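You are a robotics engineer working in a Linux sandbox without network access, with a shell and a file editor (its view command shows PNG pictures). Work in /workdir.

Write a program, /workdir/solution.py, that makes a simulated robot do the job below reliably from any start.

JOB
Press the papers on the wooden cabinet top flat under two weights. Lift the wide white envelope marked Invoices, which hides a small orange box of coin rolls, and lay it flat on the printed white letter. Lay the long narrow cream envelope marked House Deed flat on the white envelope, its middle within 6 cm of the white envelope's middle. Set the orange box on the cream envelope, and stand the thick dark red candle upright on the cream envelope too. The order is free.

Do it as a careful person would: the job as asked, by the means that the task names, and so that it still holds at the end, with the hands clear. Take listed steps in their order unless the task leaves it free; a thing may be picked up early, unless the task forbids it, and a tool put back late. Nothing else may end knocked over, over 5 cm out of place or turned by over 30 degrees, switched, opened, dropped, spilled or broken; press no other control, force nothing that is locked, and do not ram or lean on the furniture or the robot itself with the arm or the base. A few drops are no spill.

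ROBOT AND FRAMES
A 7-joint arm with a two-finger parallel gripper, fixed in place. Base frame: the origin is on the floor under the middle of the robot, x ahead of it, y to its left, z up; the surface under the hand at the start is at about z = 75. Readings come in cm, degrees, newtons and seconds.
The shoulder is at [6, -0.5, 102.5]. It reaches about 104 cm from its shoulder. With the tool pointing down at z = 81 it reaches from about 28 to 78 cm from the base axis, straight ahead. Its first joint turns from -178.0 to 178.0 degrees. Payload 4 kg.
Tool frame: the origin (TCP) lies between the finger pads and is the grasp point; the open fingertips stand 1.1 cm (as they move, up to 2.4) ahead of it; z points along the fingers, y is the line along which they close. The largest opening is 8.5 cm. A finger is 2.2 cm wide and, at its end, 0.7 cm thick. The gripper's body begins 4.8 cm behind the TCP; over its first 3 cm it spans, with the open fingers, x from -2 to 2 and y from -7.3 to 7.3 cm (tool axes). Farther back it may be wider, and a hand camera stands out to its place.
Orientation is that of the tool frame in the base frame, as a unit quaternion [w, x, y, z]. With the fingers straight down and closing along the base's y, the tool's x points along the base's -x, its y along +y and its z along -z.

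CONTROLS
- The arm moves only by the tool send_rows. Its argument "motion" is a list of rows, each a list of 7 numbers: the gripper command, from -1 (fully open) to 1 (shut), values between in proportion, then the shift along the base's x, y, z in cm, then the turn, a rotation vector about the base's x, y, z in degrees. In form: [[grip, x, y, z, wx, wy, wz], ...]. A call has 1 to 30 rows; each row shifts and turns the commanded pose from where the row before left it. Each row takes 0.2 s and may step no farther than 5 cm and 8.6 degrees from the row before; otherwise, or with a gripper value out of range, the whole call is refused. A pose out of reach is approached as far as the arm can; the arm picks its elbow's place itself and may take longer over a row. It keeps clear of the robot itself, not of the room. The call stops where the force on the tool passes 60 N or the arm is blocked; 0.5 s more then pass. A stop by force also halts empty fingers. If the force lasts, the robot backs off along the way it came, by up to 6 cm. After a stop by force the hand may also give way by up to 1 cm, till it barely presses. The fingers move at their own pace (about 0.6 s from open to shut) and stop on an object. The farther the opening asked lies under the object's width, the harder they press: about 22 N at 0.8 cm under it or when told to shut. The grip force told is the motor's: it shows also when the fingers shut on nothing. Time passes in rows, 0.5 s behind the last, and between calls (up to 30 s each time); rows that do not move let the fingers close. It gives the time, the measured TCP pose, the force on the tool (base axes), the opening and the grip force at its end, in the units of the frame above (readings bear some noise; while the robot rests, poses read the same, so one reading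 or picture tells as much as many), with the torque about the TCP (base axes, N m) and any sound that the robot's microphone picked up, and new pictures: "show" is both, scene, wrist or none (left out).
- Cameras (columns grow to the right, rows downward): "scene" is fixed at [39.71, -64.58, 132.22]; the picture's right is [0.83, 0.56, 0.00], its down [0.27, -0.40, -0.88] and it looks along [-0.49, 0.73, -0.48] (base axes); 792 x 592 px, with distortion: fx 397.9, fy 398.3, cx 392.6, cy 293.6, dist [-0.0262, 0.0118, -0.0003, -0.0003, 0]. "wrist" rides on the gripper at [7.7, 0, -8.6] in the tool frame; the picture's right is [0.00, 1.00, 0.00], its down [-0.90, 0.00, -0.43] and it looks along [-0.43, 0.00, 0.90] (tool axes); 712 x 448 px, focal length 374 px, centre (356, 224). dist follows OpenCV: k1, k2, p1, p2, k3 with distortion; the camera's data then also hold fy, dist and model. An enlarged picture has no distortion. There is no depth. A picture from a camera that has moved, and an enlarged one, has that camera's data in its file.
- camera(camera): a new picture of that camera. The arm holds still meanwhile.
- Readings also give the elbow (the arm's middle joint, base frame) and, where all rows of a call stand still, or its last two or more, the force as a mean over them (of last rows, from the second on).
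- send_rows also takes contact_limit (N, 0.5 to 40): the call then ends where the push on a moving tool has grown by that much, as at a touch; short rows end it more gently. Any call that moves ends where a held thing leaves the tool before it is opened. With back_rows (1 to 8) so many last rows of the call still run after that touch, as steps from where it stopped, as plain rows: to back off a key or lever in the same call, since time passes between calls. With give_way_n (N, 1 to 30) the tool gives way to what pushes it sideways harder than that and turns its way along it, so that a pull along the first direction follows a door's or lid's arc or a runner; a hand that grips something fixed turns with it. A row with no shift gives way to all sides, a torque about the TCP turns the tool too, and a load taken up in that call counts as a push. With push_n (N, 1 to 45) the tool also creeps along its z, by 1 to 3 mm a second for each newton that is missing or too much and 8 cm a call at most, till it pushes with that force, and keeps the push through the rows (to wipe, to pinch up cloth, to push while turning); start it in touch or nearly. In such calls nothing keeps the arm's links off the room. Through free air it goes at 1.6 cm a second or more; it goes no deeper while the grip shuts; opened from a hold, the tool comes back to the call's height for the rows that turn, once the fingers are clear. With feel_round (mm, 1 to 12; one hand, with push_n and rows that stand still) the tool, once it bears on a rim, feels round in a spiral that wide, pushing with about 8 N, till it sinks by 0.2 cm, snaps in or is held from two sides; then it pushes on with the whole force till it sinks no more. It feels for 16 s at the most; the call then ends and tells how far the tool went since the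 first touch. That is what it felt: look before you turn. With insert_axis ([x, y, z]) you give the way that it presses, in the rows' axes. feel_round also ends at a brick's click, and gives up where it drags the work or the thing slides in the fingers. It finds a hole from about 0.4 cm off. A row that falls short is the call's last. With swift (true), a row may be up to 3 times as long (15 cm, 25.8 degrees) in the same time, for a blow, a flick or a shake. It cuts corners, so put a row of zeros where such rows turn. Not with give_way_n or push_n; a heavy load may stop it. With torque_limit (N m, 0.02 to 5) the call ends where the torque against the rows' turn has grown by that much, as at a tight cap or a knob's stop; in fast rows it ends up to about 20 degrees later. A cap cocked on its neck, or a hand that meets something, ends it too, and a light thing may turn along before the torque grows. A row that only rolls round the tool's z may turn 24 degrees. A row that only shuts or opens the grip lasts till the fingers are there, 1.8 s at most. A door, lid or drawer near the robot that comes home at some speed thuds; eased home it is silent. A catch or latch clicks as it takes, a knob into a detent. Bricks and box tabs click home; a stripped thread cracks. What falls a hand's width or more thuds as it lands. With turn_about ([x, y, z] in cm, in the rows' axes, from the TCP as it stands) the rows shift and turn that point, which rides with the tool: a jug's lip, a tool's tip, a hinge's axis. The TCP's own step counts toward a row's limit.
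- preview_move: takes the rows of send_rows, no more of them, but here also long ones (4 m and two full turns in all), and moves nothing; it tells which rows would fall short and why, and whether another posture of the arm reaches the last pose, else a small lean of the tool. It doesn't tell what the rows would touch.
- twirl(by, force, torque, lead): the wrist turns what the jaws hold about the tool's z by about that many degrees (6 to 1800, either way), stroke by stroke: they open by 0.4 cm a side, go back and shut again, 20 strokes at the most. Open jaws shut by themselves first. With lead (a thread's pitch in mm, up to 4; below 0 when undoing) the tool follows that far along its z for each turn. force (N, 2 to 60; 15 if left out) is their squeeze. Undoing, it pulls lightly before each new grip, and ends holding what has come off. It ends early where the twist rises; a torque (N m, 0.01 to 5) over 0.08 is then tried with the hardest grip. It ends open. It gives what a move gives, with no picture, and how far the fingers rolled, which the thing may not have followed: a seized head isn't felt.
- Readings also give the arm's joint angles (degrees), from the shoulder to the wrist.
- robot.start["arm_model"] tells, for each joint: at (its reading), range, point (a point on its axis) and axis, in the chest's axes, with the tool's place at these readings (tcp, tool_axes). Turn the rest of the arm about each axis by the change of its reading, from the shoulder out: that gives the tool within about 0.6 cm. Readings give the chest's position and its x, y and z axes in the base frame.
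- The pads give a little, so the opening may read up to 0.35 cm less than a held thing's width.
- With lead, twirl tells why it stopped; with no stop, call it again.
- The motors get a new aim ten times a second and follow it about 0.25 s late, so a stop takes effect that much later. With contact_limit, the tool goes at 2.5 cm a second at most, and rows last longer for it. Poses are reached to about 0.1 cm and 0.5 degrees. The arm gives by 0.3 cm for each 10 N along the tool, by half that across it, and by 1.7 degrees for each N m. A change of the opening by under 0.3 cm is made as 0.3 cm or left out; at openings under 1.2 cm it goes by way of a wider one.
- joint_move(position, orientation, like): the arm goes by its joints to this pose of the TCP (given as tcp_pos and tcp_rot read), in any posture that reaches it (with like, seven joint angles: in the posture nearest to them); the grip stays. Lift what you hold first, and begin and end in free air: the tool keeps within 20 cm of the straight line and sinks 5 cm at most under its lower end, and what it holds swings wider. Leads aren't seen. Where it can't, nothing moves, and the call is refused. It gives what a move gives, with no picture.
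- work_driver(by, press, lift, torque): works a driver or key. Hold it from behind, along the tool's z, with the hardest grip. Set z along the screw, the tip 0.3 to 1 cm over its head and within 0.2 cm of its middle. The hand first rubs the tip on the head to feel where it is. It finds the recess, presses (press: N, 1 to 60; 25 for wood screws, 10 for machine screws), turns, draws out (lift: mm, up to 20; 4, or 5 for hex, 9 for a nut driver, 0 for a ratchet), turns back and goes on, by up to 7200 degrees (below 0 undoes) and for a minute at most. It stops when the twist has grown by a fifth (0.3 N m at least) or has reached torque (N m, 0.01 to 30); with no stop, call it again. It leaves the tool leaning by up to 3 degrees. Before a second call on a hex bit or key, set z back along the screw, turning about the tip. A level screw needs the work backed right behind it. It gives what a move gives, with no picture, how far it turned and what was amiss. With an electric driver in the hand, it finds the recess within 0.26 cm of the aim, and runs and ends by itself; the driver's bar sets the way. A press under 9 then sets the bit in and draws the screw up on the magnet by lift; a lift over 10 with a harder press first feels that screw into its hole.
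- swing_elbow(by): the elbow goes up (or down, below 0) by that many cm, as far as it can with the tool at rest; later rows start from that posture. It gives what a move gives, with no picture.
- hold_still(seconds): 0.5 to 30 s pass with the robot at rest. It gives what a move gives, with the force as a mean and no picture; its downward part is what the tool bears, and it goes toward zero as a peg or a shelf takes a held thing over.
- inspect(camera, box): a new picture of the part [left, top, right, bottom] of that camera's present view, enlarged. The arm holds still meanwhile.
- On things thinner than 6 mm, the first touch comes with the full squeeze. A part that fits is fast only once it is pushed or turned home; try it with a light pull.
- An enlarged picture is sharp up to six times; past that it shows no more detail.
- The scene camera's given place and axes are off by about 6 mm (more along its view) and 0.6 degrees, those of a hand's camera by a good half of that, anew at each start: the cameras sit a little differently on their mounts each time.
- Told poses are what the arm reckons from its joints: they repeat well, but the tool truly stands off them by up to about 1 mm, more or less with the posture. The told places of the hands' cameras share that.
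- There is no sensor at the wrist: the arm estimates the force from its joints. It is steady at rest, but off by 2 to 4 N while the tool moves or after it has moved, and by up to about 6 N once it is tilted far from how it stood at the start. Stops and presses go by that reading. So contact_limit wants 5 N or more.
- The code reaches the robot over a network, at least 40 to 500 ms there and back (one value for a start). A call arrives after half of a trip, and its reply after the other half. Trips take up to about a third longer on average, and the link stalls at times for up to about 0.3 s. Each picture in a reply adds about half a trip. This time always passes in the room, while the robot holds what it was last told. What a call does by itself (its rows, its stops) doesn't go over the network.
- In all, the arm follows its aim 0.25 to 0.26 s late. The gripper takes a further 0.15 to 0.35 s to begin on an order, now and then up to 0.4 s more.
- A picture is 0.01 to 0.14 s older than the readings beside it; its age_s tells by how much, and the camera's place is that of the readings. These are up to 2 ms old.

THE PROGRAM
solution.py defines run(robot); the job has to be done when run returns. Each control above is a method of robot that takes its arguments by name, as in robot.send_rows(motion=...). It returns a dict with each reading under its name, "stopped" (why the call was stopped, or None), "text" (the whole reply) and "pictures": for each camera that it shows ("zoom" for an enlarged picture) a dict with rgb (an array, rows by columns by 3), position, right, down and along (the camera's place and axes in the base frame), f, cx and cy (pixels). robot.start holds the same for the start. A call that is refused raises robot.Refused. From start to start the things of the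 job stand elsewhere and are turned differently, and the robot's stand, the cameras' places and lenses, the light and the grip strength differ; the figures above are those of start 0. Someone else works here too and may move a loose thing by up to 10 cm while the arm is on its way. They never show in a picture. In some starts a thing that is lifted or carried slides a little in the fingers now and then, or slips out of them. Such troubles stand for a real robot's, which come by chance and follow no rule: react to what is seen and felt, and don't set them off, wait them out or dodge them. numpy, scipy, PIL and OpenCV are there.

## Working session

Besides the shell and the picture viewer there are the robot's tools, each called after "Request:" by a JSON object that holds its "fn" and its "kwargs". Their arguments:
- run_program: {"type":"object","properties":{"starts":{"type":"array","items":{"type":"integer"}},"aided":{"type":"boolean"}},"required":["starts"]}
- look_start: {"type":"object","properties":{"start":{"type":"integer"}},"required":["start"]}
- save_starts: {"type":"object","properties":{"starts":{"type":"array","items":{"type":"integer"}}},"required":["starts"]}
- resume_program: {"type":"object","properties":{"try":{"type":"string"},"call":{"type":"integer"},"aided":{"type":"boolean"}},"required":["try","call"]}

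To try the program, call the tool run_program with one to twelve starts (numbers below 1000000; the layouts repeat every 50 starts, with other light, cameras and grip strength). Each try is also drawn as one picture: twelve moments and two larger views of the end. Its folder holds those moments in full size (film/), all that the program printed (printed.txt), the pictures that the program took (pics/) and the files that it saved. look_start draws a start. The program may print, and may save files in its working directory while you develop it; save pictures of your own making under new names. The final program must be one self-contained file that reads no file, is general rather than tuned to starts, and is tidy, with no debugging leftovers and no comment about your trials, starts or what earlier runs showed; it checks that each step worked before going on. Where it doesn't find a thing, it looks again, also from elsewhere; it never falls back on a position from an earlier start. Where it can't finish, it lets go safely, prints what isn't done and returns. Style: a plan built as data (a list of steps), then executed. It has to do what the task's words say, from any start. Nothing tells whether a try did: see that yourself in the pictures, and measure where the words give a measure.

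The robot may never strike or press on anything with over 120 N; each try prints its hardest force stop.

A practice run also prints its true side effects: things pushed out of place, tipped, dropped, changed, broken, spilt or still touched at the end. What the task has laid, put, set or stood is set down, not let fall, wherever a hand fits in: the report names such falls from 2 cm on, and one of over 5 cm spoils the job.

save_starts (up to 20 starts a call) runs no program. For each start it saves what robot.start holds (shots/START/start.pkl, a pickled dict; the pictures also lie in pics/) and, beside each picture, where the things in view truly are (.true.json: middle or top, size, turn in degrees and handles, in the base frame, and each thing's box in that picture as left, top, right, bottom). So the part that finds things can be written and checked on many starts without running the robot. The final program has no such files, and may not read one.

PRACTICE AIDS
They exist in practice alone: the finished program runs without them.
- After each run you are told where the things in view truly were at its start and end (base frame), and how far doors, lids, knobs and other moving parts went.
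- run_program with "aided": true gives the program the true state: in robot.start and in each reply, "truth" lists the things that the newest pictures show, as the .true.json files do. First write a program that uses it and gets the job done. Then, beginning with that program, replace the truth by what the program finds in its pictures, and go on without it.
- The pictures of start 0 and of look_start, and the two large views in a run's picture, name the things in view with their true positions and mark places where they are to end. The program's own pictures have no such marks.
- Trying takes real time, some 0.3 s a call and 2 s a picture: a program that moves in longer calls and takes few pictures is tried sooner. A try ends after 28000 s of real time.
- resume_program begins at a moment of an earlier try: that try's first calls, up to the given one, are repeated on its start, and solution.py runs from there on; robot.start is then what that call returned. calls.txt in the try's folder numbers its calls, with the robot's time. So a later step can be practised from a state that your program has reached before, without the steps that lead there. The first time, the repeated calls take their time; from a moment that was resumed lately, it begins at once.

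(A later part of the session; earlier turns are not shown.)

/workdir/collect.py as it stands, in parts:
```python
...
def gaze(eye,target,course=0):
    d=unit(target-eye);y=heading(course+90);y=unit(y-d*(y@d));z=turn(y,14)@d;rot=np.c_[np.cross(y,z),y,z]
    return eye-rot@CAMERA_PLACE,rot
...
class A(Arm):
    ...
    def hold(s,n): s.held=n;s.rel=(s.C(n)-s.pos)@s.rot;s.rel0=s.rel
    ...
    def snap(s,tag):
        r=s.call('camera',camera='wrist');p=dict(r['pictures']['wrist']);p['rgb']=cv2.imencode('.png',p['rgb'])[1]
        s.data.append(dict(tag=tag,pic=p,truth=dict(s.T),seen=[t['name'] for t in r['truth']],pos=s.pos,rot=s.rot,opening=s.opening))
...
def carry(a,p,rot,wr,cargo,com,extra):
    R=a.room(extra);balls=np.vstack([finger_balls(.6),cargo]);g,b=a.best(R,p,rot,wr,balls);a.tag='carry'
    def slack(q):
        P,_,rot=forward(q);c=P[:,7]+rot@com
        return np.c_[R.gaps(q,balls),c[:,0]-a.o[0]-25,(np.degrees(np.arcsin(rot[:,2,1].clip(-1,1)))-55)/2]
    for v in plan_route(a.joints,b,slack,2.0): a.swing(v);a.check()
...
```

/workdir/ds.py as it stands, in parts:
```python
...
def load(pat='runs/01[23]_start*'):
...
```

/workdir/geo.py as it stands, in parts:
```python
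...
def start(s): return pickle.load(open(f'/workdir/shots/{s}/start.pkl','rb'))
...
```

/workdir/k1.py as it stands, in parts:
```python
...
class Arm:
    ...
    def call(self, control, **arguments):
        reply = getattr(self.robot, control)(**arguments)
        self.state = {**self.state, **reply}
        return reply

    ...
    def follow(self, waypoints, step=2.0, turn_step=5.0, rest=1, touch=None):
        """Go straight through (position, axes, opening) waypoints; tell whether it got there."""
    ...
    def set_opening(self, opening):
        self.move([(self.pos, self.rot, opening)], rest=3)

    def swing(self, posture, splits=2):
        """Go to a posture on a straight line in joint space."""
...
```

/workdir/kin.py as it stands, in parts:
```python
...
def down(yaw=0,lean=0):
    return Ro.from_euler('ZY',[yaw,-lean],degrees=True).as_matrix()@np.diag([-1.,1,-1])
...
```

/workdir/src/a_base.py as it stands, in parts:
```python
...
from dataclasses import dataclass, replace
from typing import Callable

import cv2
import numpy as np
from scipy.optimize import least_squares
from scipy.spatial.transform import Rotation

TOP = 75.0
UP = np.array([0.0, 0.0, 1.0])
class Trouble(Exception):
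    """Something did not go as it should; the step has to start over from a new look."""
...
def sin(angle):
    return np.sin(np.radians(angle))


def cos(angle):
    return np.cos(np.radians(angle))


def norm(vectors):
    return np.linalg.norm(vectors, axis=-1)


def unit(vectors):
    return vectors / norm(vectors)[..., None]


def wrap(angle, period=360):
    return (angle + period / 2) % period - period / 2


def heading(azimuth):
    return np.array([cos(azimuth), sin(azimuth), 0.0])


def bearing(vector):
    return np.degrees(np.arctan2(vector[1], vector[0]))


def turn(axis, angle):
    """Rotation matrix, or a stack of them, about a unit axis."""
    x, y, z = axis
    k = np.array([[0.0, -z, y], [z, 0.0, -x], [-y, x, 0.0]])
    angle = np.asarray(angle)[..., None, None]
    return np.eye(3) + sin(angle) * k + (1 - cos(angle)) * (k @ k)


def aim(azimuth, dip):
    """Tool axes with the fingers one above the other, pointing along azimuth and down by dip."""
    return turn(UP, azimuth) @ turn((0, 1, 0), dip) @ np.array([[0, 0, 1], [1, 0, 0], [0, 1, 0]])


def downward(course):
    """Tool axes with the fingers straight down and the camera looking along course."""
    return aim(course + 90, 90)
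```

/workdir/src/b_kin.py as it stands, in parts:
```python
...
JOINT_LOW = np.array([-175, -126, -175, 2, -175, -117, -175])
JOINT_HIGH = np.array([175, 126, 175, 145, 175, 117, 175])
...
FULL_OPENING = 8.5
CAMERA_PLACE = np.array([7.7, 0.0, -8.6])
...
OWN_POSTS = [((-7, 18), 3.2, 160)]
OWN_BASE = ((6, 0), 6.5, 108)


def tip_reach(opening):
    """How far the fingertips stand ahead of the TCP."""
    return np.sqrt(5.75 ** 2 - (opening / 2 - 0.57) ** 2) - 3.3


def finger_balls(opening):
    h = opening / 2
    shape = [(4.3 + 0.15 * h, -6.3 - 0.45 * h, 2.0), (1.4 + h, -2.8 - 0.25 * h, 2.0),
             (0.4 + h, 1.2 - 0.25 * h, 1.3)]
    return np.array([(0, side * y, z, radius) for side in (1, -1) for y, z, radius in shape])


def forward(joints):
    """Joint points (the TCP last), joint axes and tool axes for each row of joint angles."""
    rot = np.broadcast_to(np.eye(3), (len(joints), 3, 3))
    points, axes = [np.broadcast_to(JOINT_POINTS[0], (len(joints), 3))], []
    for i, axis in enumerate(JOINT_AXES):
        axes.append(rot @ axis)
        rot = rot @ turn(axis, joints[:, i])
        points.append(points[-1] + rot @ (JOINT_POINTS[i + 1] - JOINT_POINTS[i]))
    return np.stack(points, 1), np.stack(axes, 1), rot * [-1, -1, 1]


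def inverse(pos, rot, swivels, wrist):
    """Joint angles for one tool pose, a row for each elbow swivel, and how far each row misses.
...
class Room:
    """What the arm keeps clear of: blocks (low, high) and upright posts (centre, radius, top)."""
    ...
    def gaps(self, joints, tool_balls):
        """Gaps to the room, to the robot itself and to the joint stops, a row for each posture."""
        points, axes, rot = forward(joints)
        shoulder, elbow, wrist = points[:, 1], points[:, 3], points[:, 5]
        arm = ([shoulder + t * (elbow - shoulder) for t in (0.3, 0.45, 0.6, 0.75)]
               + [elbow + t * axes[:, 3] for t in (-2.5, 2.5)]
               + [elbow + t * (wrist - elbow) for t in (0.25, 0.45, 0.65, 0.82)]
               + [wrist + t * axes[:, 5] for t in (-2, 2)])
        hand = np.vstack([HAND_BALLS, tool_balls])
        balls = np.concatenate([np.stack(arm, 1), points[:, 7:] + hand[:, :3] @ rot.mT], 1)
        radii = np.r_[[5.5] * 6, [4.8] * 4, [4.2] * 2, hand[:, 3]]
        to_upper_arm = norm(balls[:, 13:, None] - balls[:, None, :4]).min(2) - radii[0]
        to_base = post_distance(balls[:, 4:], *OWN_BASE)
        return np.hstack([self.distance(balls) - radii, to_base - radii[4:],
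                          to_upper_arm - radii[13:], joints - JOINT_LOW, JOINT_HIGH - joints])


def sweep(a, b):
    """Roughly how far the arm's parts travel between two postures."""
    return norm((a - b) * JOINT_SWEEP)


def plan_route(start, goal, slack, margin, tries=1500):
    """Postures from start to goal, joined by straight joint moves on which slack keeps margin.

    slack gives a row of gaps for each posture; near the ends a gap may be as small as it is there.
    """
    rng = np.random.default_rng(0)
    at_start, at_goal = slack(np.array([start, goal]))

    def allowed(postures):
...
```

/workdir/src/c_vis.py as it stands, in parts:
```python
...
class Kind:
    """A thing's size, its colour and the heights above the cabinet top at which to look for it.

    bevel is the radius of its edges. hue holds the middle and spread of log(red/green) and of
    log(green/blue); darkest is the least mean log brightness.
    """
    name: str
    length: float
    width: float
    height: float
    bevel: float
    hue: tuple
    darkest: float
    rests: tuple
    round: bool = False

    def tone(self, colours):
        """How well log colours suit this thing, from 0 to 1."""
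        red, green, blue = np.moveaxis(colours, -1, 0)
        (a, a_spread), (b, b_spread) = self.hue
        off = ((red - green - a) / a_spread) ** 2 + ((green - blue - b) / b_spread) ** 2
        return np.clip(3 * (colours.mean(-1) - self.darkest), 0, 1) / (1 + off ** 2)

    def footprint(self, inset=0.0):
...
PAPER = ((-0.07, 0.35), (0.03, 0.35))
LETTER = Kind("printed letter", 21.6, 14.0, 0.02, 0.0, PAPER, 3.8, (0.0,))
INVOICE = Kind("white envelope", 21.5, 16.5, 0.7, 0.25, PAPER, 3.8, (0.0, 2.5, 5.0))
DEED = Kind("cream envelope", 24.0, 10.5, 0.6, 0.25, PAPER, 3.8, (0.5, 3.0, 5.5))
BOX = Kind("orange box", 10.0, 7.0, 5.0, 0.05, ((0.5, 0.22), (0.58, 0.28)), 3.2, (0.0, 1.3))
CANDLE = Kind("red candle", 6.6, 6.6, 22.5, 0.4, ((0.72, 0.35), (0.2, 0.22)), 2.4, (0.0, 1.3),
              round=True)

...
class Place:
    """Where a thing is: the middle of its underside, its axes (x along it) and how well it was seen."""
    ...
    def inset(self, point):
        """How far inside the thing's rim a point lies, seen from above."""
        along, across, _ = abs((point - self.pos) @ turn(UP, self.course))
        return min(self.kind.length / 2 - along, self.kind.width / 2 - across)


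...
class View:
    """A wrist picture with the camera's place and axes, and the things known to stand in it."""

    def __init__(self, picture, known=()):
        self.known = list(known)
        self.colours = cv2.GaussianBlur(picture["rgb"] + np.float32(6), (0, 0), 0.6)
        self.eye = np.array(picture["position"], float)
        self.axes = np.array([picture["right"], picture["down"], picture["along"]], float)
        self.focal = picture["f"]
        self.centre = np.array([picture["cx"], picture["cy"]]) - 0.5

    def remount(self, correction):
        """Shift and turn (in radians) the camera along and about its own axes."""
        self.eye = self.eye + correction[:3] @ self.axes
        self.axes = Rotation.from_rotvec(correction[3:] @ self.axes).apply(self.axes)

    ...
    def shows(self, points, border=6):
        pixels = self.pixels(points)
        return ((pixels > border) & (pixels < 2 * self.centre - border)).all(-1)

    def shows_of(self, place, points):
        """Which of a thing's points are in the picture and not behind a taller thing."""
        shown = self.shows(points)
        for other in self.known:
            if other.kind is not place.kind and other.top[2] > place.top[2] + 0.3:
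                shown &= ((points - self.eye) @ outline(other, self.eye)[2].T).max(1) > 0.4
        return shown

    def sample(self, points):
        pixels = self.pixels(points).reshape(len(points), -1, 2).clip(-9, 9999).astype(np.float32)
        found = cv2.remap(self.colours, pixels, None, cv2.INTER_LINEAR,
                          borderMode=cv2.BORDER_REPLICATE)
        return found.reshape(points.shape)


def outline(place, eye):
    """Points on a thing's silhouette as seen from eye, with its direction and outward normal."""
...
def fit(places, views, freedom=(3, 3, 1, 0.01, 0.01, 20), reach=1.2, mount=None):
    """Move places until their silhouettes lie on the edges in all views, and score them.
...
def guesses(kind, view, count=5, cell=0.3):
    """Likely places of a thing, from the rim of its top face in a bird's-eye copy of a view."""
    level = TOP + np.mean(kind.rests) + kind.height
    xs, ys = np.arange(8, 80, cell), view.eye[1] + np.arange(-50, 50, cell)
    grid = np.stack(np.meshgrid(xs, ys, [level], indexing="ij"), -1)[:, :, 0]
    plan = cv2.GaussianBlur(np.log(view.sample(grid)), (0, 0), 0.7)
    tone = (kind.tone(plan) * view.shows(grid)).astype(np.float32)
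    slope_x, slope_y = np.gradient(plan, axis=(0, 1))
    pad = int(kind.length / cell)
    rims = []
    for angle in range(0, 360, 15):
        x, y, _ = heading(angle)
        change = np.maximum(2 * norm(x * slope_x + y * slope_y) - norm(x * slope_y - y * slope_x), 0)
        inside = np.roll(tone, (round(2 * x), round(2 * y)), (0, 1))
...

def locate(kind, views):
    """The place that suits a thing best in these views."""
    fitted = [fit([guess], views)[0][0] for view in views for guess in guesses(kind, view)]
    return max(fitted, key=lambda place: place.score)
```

```bash
cd /workdir && cp -r src src_old && python3 - <<'E'
import re
def sub(path,old,new):
    s=open(path).read();assert s.count(old)==1,(path,old,s.count(old));open(path,'w').write(s.replace(old,new))
sub('src/a_base.py','from typing import Callable\n','')
sub('src/a_base.py','from scipy.optimize import least_squares\n','')
sub('src/a_base.py','''    return aim(course + 90, 90)
''','''    return aim(course + 90, 90)


def lattice(xs, ys, z):
    return np.stack(np.meshgrid(xs, ys, [z], indexing="ij"), -1)[:, :, 0]
''')
sub('src/b_kin.py','''OWN_BASE = ((6, 0), 6.5, 108)
''','''OWN_BASE = ((6, 0), 6.5, 108)
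SWIVELS = np.arange(-90.0, 91.0, 10.0)
ROOMY = 2.5
''')
sub('src/b_kin.py','''def forward(joints):''','''def gaze(eye, target, course):
    """Waypoint that puts the camera at eye, with target in the picture above the open fingers."""
    sight = unit(target - eye)
    across = unit(heading(course + 90) - sight * (heading(course + 90) @ sight))
    ahead = turn(across, 14) @ sight
    rot = np.c_[np.cross(across, ahead), across, ahead]
    return eye - rot @ CAMERA_PLACE, rot, FULL_OPENING


def forward(joints):''')
sub('src/b_kin.py','''                          to_upper_arm - radii[13:], joints - JOINT_LOW, JOINT_HIGH - joints])
''','''                          to_upper_arm - radii[13:], joints - JOINT_LOW, JOINT_HIGH - joints])

    def posture(self, waypoint, wrist):
        """The best posture for a waypoint and its narrowest gap, far below zero if there is none."""
        pos, rot, opening = waypoint
        joints, miss = inverse(pos, rot, SWIVELS, wrist)
        unfit = (miss > 0.1) | (joints[:, 6] < -30)
        gaps = self.gaps(joints, finger_balls(opening)).min(1) - 100 * unfit
        best = (np.minimum(gaps, 4.5) - 0.01 * abs(SWIVELS) - 0.04 * abs(joints[:, 2])).argmax()
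        return joints[best], gaps[best]

    def choose(self, choices, waypoints, wrist):
        """The first choice at whose waypoints the arm has room, else the least cramped one."""
        return max(choices, key=lambda choice: min(
            ROOMY, *(self.posture(waypoint, wrist)[1] for waypoint in waypoints(choice))))
''')
p='src/c_vis.py'
sub(p,'''    bevel is the radius of its edges. hue holds the middle and spread of log(red/green) and of
    log(green/blue); darkest is the least mean log brightness.
''','''    bevel is the radius of its edges. hue holds the middle and spread of log(red/green) and of
    log(green/blue); darkest is the least mean log brightness. From a score of sure on, it counts
    as recognised.
''')
sub(p,'''    rests: tuple
''','''    rests: tuple
    sure: float
''')
sub(p,'''PAPER, 3.8, (0.0,))''','''PAPER, 3.8, (0.0,), 0.55)''')
sub(p,'''PAPER, 3.8, (0.0, 2.5, 5.0))''','''PAPER, 3.8, (0.0, 2.5, 5.0), 0.55)''')
sub(p,'''PAPER, 3.8, (0.5, 3.0, 5.5))''','''PAPER, 3.8, (0.5, 3.0, 5.5), 0.5)''')
sub(p,'''3.2, (0.0, 1.3))''','''3.2, (0.0, 1.3), 0.33)''')
sub(p,'''              round=True)''','''              0.36, round=True)''')
sub(p,'''    """A wrist picture with the camera's place and axes, and the things known to stand in it."""

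    def __init__(self, picture, known=()):
        self.known = list(known)
''','''    """A wrist picture with the camera's place and axes."""

    def __init__(self, picture):
        self.others = []
''')
sub(p,'''    def shows_of(self, place, points):
        """Which of a thing's points are in the picture and not behind a taller thing."""
        shown = self.shows(points)
        for other in self.known:
            if other.kind is not place.kind and other.top[2] > place.top[2] + 0.3:
                shown &= ((points - self.eye) @ outline(other, self.eye)[2].T).max(1) > 0.4
        return shown
''','''    def allow_for(self, others):
        """Note the other things, which may hide the one sought or lend it their edges."""
        self.others = [(other.top[2], outline(other, self.eye)[2]) for other in others]

    def shows_of(self, place, points):
        """Which of a thing's points are in the picture, unhidden and off other things' edges."""
        shown = self.shows(points)
        for top, normals in self.others:
            outside = ((points - self.eye) @ normals.T).max(1)
            shown &= (outside if top > place.top[2] + 0.3 else abs(outside)) > 0.4
        return shown
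''')
sub(p,'''    xs, ys = np.arange(8, 80, cell), view.eye[1] + np.arange(-50, 50, cell)
    grid = np.stack(np.meshgrid(xs, ys, [level], indexing="ij"), -1)[:, :, 0]
''','''    xs, ys = np.arange(8, 80, cell), view.eye[1] + np.arange(-50, 50, cell)
    grid = lattice(xs, ys, level)
''')
s=open(p).read()
s=s[:s.index('def locate(')]+'''def locate(kind, views, known):
    """The place that suits a thing best in these views, given where things were last known."""
    for view in views:
        view.allow_for([place for place in known.values() if place.kind is not kind])
    rivals = [fit([guess], views)[0][0] for view in views for guess in guesses(kind, view)]
    best = max(rivals, key=lambda place: place.score)
    if kind in known:
        (near,), _ = fit([known[kind]], views, freedom=(3, 3, 0.4, 0.01, 0.01, 20))
        if near.score > max(best.score - 0.04, kind.sure):
            return near
    return best


def front_edge(views, inside):
    """The x at which the cabinet top ends, going from a point on it towards the robot."""
    xs = inside[0] - np.arange(0, 25, 0.1)
    grid = lattice(xs, inside[1] + np.arange(-15, 75), TOP - 0.3)
    colours = np.hstack([np.log(view.sample(grid)) for view in views])
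    shown = np.hstack([view.shows(grid) for view in views])
    for x, jumps, valid in zip(xs[2:], norm(colours[4:] - colours[:-4]), shown[2:]):
        if valid.sum() > 30 and np.percentile(jumps[valid], 40) > 0.3:
            return x
    raise Trouble("the cabinet's front edge is not to be seen")


def grain(view, patch):
    """The fine pattern of light on a lattice of points, as a unit vector."""
    light = np.log(view.sample(patch).mean(-1))
    return unit((cv2.GaussianBlur(light, (0, 0), 1.5) - cv2.GaussianBlur(light, (0, 0), 6)).ravel())


def sinkage(pattern, view, patch, most):
    """How far below a patch its pattern is found again, and how alike it is there, up to 1."""
    depths = np.arange(-0.5, most, 0.1)
    likeness = np.array([pattern @ grain(view, patch - depth * UP) for depth in depths])
    return depths[likeness.argmax()], likeness.max()


'''
open(p,'w').write(s)
E
cat > src/e_job.py <<'E'
# ---------------------------------------------------------------- the workplace

# Blocks to keep clear of, from the point of the cabinet's front edge that lies before the letter.
FURNITURE = {
    "cabinet": ((0, -200, -75), (70, 200, 0)),
    "wall cupboards": ((17.5, -200, 51), (70, 200, 125)),
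    "side panel": ((17.9, -200, 0), (70, -23, 125)),
    "framed pictures": ((21.5, -200, 0), (70, 200, 27)),
    "back wall": ((29.5, -200, 0), (70, 200, 125)),
    "dark books": ((14.5, 28, 0), (32, 52, 5)),
    "yellow books": ((5.5, 57, 0), (26, 81, 5.6)),
    "desk chair": ((-85, 30, -75), (-48.5, 200, 65)),
}
UNSURVEYED = Room([((22, -200, 0), (99, 200, 99)), ((42, -200, 126), (99, 200, 200)),
                   ((-99, 25, 0), (-12, 200, 140))], [])
# Eye and target of the looks along the whole cabinet top, and eyes as seen from a single thing.
SURVEY = np.array([((14, 48, 118), (36, 62, 80)), ((14, 30, 120), (36, 32, 78)),
                   ((14, 28, 116), (35, 14, 77)), ((20, 14, 118), (35, 14, 77)),
                   ((16, 10, 120), (36, 2, 75))], float)
VANTAGES = np.array([(-12, 0, 37), (-18, 14, 34), (-16, -14, 33), (-14, -26, 33), (-22, -4, 30)])
MOUNT_PLAY = (0.25, 0.25, 0.4, 0.3, 0.3, 0.3)


class Workplace:
    """The arm, with what it has seen of the cabinet and the things on it."""

    def __init__(self, robot):
        self.arm = Arm(robot)
        self.places = {}
        self.views = []
        self.mount = np.zeros(6)
        self.origin = None

    def room(self, without=None):
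        if self.origin is None:
            return UNSURVEYED
        room = Room([self.origin + block for block in FURNITURE.values()], [])
        for kind, place in self.places.items():
            if kind is without:
                continue
            if kind.round:
                room.posts.append((place.pos[:2], kind.width / 2 + 0.5, place.top[2] + 1))
            else:
                corners = place.corners()
                room.blocks.append((corners.min(0), corners.max(0) + kind.height * UP))
        return room

    def travel(self, waypoint, wrist):
        """Take the empty hand to a waypoint through free air."""
        room, opening = self.room(), waypoint[2]
        goal, gap = room.posture(waypoint, wrist)
        if gap < 0:
            raise Trouble("the arm has no room there")
        fingers = finger_balls(max(opening, self.arm.opening))
        for posture in plan_route(self.arm.joints, goal, lambda q: room.gaps(q, fingers), ROOMY):
            self.arm.swing(posture)
        if opening != self.arm.asked_opening:
            self.arm.set_opening(opening)

    def picture(self):
        view = View(self.arm.call("camera", camera="wrist")["pictures"]["wrist"])
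        view.remount(self.mount)
        return view

    def look(self, eye, target):
        """Add a picture of target from eye to the views; tell whether the arm had room for it."""
        for twist in (0, -20, -40, 20):
            waypoint = gaze(eye, target, bearing(target - eye) / 2 + twist)
            if self.room().posture(waypoint, 1)[1] >= ROOMY:
                self.travel(waypoint, 1)
                self.views.append(self.picture())
                return True
        return False

    def find(self, kind):
        """Recognise a thing in two views or more, looking from further places until that works."""
        views, looks = list(self.views), list(SURVEY)
        if kind in self.places:
            last = self.places[kind]
            middle = (last.pos + last.top) / 2
            views = [view for view in views if view.shows([*last.corners(), last.top]).all()]
            looks = [(middle + offset, middle) for offset in VANTAGES] + looks
        looks = iter(looks)
        while True:
            if len(views) >= 2:
                place = locate(kind, views[-4:], self.places)
                if place.score >= kind.sure:
                    self.places[kind] = place
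                    return place
            if not any(self.look(*look) for look in looks):
                raise Trouble(f"the {kind.name} is not to be seen")
            views.append(self.views[-1])

    def confirm(self, kind):
        """Make sure from close by that a thing is still in its place; give that and the picture."""
        view = self.picture()
        place = locate(kind, [view], self.places)
        if place.score < kind.sure or norm(place.pos - self.places[kind].pos) > 1.2:
            raise Trouble(f"the {kind.name} is no longer where it was")
        return place, view

    def survey(self):
        """Look along the cabinet top; find the camera's true mount, the things and the edge."""
        self.places, self.views, self.mount = {}, [], np.zeros(6)
        for eye, target in SURVEY:
            self.look(eye, target)
        rough = [locate(kind, self.views, {}) for kind in (LETTER, CANDLE, INVOICE, DEED)]
        rough[:2] = [replace(place, pos=np.r_[place.pos[:2], TOP]) for place in rough[:2]]
        places, self.mount = fit(rough, self.views, mount=MOUNT_PLAY)
        self.places = {place.kind: place for place in places if place.score >= place.kind.sure}
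        for kind in (LETTER, CANDLE, INVOICE, DEED):
            if kind not in self.places:
                self.find(kind)
        letter, cover = self.places[LETTER], self.places[INVOICE]
        self.places[BOX] = Place(BOX, np.r_[cover.pos[:2], TOP], cover.rot)
        self.origin = np.array([front_edge(self.views, letter.pos), letter.pos[1], TOP])

    def let_go(self, lowest, borne=np.inf):
        """Lower what the hand holds until it is borne, then open and back away.

        The hand goes no lower than lowest; a touch above the height borne is felt for again.
        """
        arm = self.arm
        for _ in range(3 if arm.holds else 0):
            way = [(np.r_[arm.pos[:2], lowest], arm.rot, 0)]
            if arm.follow(way, step=0.5, touch=6) or arm.pos[2] < borne:
                break
        opening = min(arm.opening + 2.5, FULL_OPENING)
        arm.follow([(arm.pos, arm.rot, opening)], rest=3)
        arm.follow([(arm.pos - 9 * arm.rot[:, 2], arm.rot, opening)], touch=12)


# ---------------------------------------------------------------- laying an envelope

@dataclass(frozen=True)
class Rim:
    """The point of an envelope's edge that the fingers take, turned by skew from straight in."""
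    point: np.ndarray
    inward: float
    skew: float
    thickness: float

    def pose(self, depth, rise, dip, opening):
        """Waypoint with the lower fingertip depth inside this point and rise above it."""
        rot = turn(heading(self.inward + 90), dip) @ aim(self.inward + self.skew, 0)
        tip = self.point + depth * heading(self.inward + self.skew) + rise * UP
        width = max(opening, self.thickness)
        return tip - rot @ [0, -width / 2, tip_reach(width)], rot, opening


@dataclass(frozen=True)
class LayEnvelope:
    """Pinch an envelope where it overhangs its support and lay it on the middle of another paper.

    The fingers come square to the edge at the right-hand end or along the front, at aside from
    its middle and with one of skews. They reach depth under it; each of pulls draws it out for a
    deeper hold. It is lifted by hoist and comes down far edge first, at tilt.
    """
    text: str
    kind: Kind
    onto: Kind
    by_end: bool
    aside: float
    skews: tuple
    depth: float
    pulls: tuple
    hoist: float
    tilt: float

    @property
    def span(self):
        return self.kind.length if self.by_end else self.kind.width

    @property
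    def bite(self):
        return self.depth + sum(self.pulls)

    def holds(self, place, base):
        offset = place.pos - base.top
        return norm(offset[:2]) < 5.5 and abs(offset[2]) < 1.0

    def rim(self, middle, course, skew):
        inward = course if self.by_end else course - 90
        point = middle - self.span / 2 * heading(inward) + self.aside * heading(inward + 90)
        return Rim(point, inward, skew, self.kind.height)

    def do(self, work):
        arm, room = work.arm, work.room(without=self.kind)
        place, base = work.places[self.kind], work.places[self.onto]
        if place.pos[2] < TOP + 4:
            raise Trouble(f"no finger fits under the {self.kind.name}")
        source = room.choose([self.rim(place.pos, place.course, skew) for skew in self.skews],
                             lambda rim: [rim.pose(self.depth, 5, 8, 5)], -1)
        goals = [Place(self.kind, base.top, turn(UP, base.course + twist))
                 for twist in sorted(range(-60, 61, 5), key=abs)]
        goal = room.choose(goals, lambda goal: self.over(goal, source.skew), -1)
        lifted = source.pose(self.depth, self.hoist, 4, 0)
        ends = [room.posture(end, -1) for end in (lifted, self.over(goal, source.skew)[0])]
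        if min(gap for _, gap in ends) < 0:
            raise Trouble(f"the arm has no room to move the {self.kind.name}")
        slack = self.carrying_slack(room, source, place, work.origin[0])
        route = plan_route(ends[0][0], ends[1][0], slack, 2.0)

        work.views = []
        work.travel(source.pose(-6, 5, 20, 5), -1)
        work.confirm(self.kind)
        try:
            self.pinch(arm, source)
            arm.move([source.pose(self.depth, 4, 3, 0)], step=1)
            arm.move([lifted], step=3)
            for posture in plan_route(arm.joints, ends[0][0], slack, 2.0) + route:
                self.check_hold(arm)
                arm.swing(posture)
            self.check_hold(arm)
            work.places[self.kind] = goal
            self.lay(arm, self.rim(goal.pos, goal.course, source.skew))
        except Trouble:
            work.let_go(TOP)
            raise

    def over(self, goal, skew):
        """Waypoints above the goal, before and after the envelope is laid."""
        rim = self.rim(goal.pos, goal.course, skew)
        return [rim.pose(self.bite, 9, 10, 0), rim.pose(-3, 9, 42, 6)]

    def carrying_slack(self, room, source, place, front):
        """Gaps of a posture with the envelope in hand, kept near level and over the cabinet."""
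        pos, rot, _ = source.pose(self.bite, 0, 0, 0)
        half = np.linspace(-0.5, 0.5, 7)
        sheet = lattice(half * self.kind.length, half[::3] * self.kind.width, 0).reshape(-1, 3)
        sheet = (place.pos + sheet @ place.rot.T - pos) @ rot
        balls = np.vstack([finger_balls(self.kind.height), np.c_[sheet, np.full(len(sheet), 1.5)]])

        def slack(joints):
            points, _, axes = forward(joints)
            middle = points[:, 7] + axes @ sheet.mean(0)
            tilt = np.degrees(np.arccos(axes[:, 2, 1].clip(-1, 1)))
            return np.c_[room.gaps(joints, balls), middle[:, 0] - front - 0.5, (35 - tilt) / 2]

        return slack

    def check_hold(self, arm):
        if not arm.holds or arm.opening > self.kind.height + 0.5:
            raise Trouble(f"the {self.kind.name} is not between the fingers")

    def pinch(self, arm, rim):
        """Slip the lower finger under the edge, raise it a little and bring the upper one down."""
        depth, rise = self.depth, TOP + 6.5 - rim.point[2]
        arm.move([rim.pose(-2, -1, 8, 5)], touch=12)
        for pull in (*self.pulls, None):
            arm.move([rim.pose(depth, -1, 8, 5)], step=1, touch=12)
            arm.move([rim.pose(depth, rise, 6, 5), rim.pose(depth, rise, 6, 1.7)], step=0.5)
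            arm.move([rim.pose(depth, rise, 6, 0)], rest=3)
            self.check_hold(arm)
            if pull:
                arm.move([rim.pose(depth - pull, rise, 6, 0)], step=0.5)
                arm.move([rim.pose(depth - pull, rise, 6, 5), rim.pose(depth - pull, -1, 8, 5)],
                         step=0.5)

    def lay(self, arm, rim):
        """Set the far edge down, open, and let the near edge slide down the retreating finger."""
        span, bite, tilt = self.span, self.bite, self.tilt

        def propping(slope, dip, opening, spare=0.0):
            depth = span * (1 - cos(slope)) + bite * cos(dip) - SLIDE_AHEAD
            return rim.pose(depth, span * sin(slope) - bite * sin(dip) + spare, dip, opening)

        low = np.degrees(np.arcsin((1.3 + bite * sin(30)) / span))
        arm.move([propping(tilt, tilt, 0, 0.4)], step=1, turn_step=3)
        arm.move([propping(tilt, tilt, 2, 0.2)], rest=2)
        arm.move([propping(tilt + (low - tilt) * part, tilt + (30 - tilt) * min(1, 1.5 * part),
                           2 + 4 * min(1, 2 * part)) for part in np.linspace(0, 1, 9)[1:]])
        depth = span * (1 - cos(low)) + bite * cos(30) - SLIDE_AHEAD
        arm.move([rim.pose(depth - 1, 1, 42, 6)], step=0.5, turn_step=2.5)
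        arm.move([rim.pose(depth - bite - 1.5, 1, 42, 6)], step=0.5)
        arm.move([rim.pose(depth - bite - 2.5, 9, 42, 6)])


SLIDE_AHEAD = 1.2


# ---------------------------------------------------------------- setting a weight

CARRY_HEIGHT = 2.8
HOP = 3.0


@dataclass(frozen=True)
class SetWeight:
    """Take a weight from above, bite below its top, and set it on a paper, along from the middle."""
    text: str
    kind: Kind
    onto: Kind
    bite: float
    along: float

    def holds(self, place, base):
        return base.inset(place.pos) > 2 and abs(place.pos[2] - base.top[2]) < 1.0

    def do(self, work):
        base = work.places[self.onto]
        foot = base.top + self.along * heading(base.course)
        self.move(work, Place(self.kind, foot, turn(UP, base.course)))

    def pose(self, foot, course, opening, rise=0.0):
        return foot + (self.kind.height - self.bite + rise) * UP, downward(course), opening

    def move(self, work, goal):
        room, place = work.room(without=self.kind), work.places[self.kind]
        if self.kind.round:
            courses = [(course, course) for course in (-60, -30, -90, -120)]
        else:
            last = goal.course - 180
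            first = last + wrap(place.course - last, 180)
            courses = [(first, last), (first - 180, last)]
        first, last = room.choose(courses, lambda pair: [
            self.pose(foot, course, FULL_OPENING, CARRY_HEIGHT)
            for foot, course in zip((place.pos, goal.pos), pair)], 1)
        work.views = []
        work.travel(self.pose(place.pos, first, FULL_OPENING, self.bite + 7), 1)
        level, sag = TOP, 0.0
        try:
            self.grasp(work, first)
            for sag in self.carry(work, goal, last):
                pass
            level = goal.pos[2]
        finally:
            standing = level + self.kind.height - self.bite
            work.let_go(standing - 0.5, borne=standing + sag + 0.8)
        work.places[self.kind] = goal
E
python3 - <<'E'
import pickle,numpy as np
S=set()
for i in range(30):
    d=pickle.load(open(f'/workdir/shots/{i}/start.pkl','rb'));S.add((tuple(d['tcp_pos']),tuple(d['joint angles'])))
print(S)
E
```

```text
{((10.44, 36.17, 109.39), (82.4, 7.2, -0.4, 89.9, 0.0, 82.9, 97.3)), ((36.35, 9.7, 115.35), (4.3, 1.1, -13.5, 85.8, 0.3, 93.2, 162.2)), ((31.07, 21.19, 105.83), (32.2, 3.5, -8.3, 100.7, 0.5, 75.9, 139.4)), ((36.57, 8.97, 116.56), (0.5, 1.2, -15.9, 83.5, 0.3, 95.3, 163.7)), ((36.0, 10.94, 108.16), (2.1, 1.9, -18.2, 98.1, 0.6, 80.0, 159.6)), ((47.78, -4.56, 106.08), (-52.2, 39.5, -86.6, 84.2, 39.4, 92.2, 148.3)), ((31.06, 21.22, 112.81), (35.8, 2.1, -4.4, 89.3, 0.1, 88.6, 139.8)), ((37.9, 25.98, 114.06), (37.0, 13.5, -2.7, 73.5, 0.6, 93.0, 140.3)), ((-1.79, 37.58, 114.99), (93.8, 9.9, -9.8, 76.6, 1.7, 93.6, 76.8)), ((25.27, 27.95, 112.01), (55.1, 3.4, -0.1, 89.4, 0.0, 87.1, 124.8)), ((21.91, 30.57, 116.01), (62.3, 4.3, 0.0, 81.2, 0.0, 94.6, 117.7)), ((31.91, 19.96, 116.26), (30.6, 2.1, -7.1, 83.0,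 0.3, 94.9, 142.3)), ((19.88, 31.94, 112.74), (66.0, 4.6, -0.3, 86.7, 0.0, 88.7, 113.7)), ((33.21, 17.69, 113.89), (22.5, 1.7, -10.5, 87.8, 0.2, 90.5, 147.0)), ((16.3, 33.89, 109.99), (72.7, 5.7, -0.1, 90.6, 0.0, 83.8, 107.1)), ((5.08, 37.27, 111.75), (90.2, 8.0, -1.2, 84.6, 0.2, 87.3, 88.6)), ((3.69, 37.46, 107.05), (93.2, 9.1, -0.1, 91.9, 0.0, 79.0, 86.9)), ((16.77, 33.69, 116.04), (73.5, 5.4, 1.6, 79.8, -0.2, 94.8, 108.1)), ((36.39, 9.52, 116.55), (0.8, 1.3, -16.8, 83.4, 0.4, 95.4, 162.4)), ((35.43, 12.67, 112.75), (122.8, -18.4, 77.7, 92.3, 18.0, 91.6, 134.8)), ((1.11, 45.39, 106.64), (95.3, 20.3, -1.1, 77.7, 0.5, 82.1, 83.6)), ((40.2, 22.24, 111.8), (20.0, 13.9, -17.3, 78.0, 4.1, 88.9, 143.0)), ((17.6, 33.23, 110.46), (69.4, 5.4, -1.3, 90.0, 0.1, 84.7, 109.3)), ((19.66, 40.66, 108.56), (70.8, 16.0, -0.5, 80.3, 0.1, 83.6, 108.6)), ((37.58, 1.75, 103.53), (82.7, 7.7, 89.8, 107.8, -8.1, 72.4, -170.4)), ((-5.56, 37.24, 106.03), (74.6, 15.6, -42.3, 90.0, 10.6, 78.4, 62.1)), ((37.1, 6.29, 112.28), (-99.5, -24.4, -75.7, 90.5, -23.7, 95.3, -157.2)), ((27.96, 36.53, 105.76), (57.2, 16.3, -2.1, 85.0, 0.6, 78.7, 120.6)), ((45.97, -0.92, 107.96), (53.2, 34.8, 95.6, 88.1, -34.8, 94.8, -139.7)), ((30.19, 35.42, 105.61), (52.6, 16.8, -4.0, 84.6, 1.2, 78.6, 123.4))}
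```

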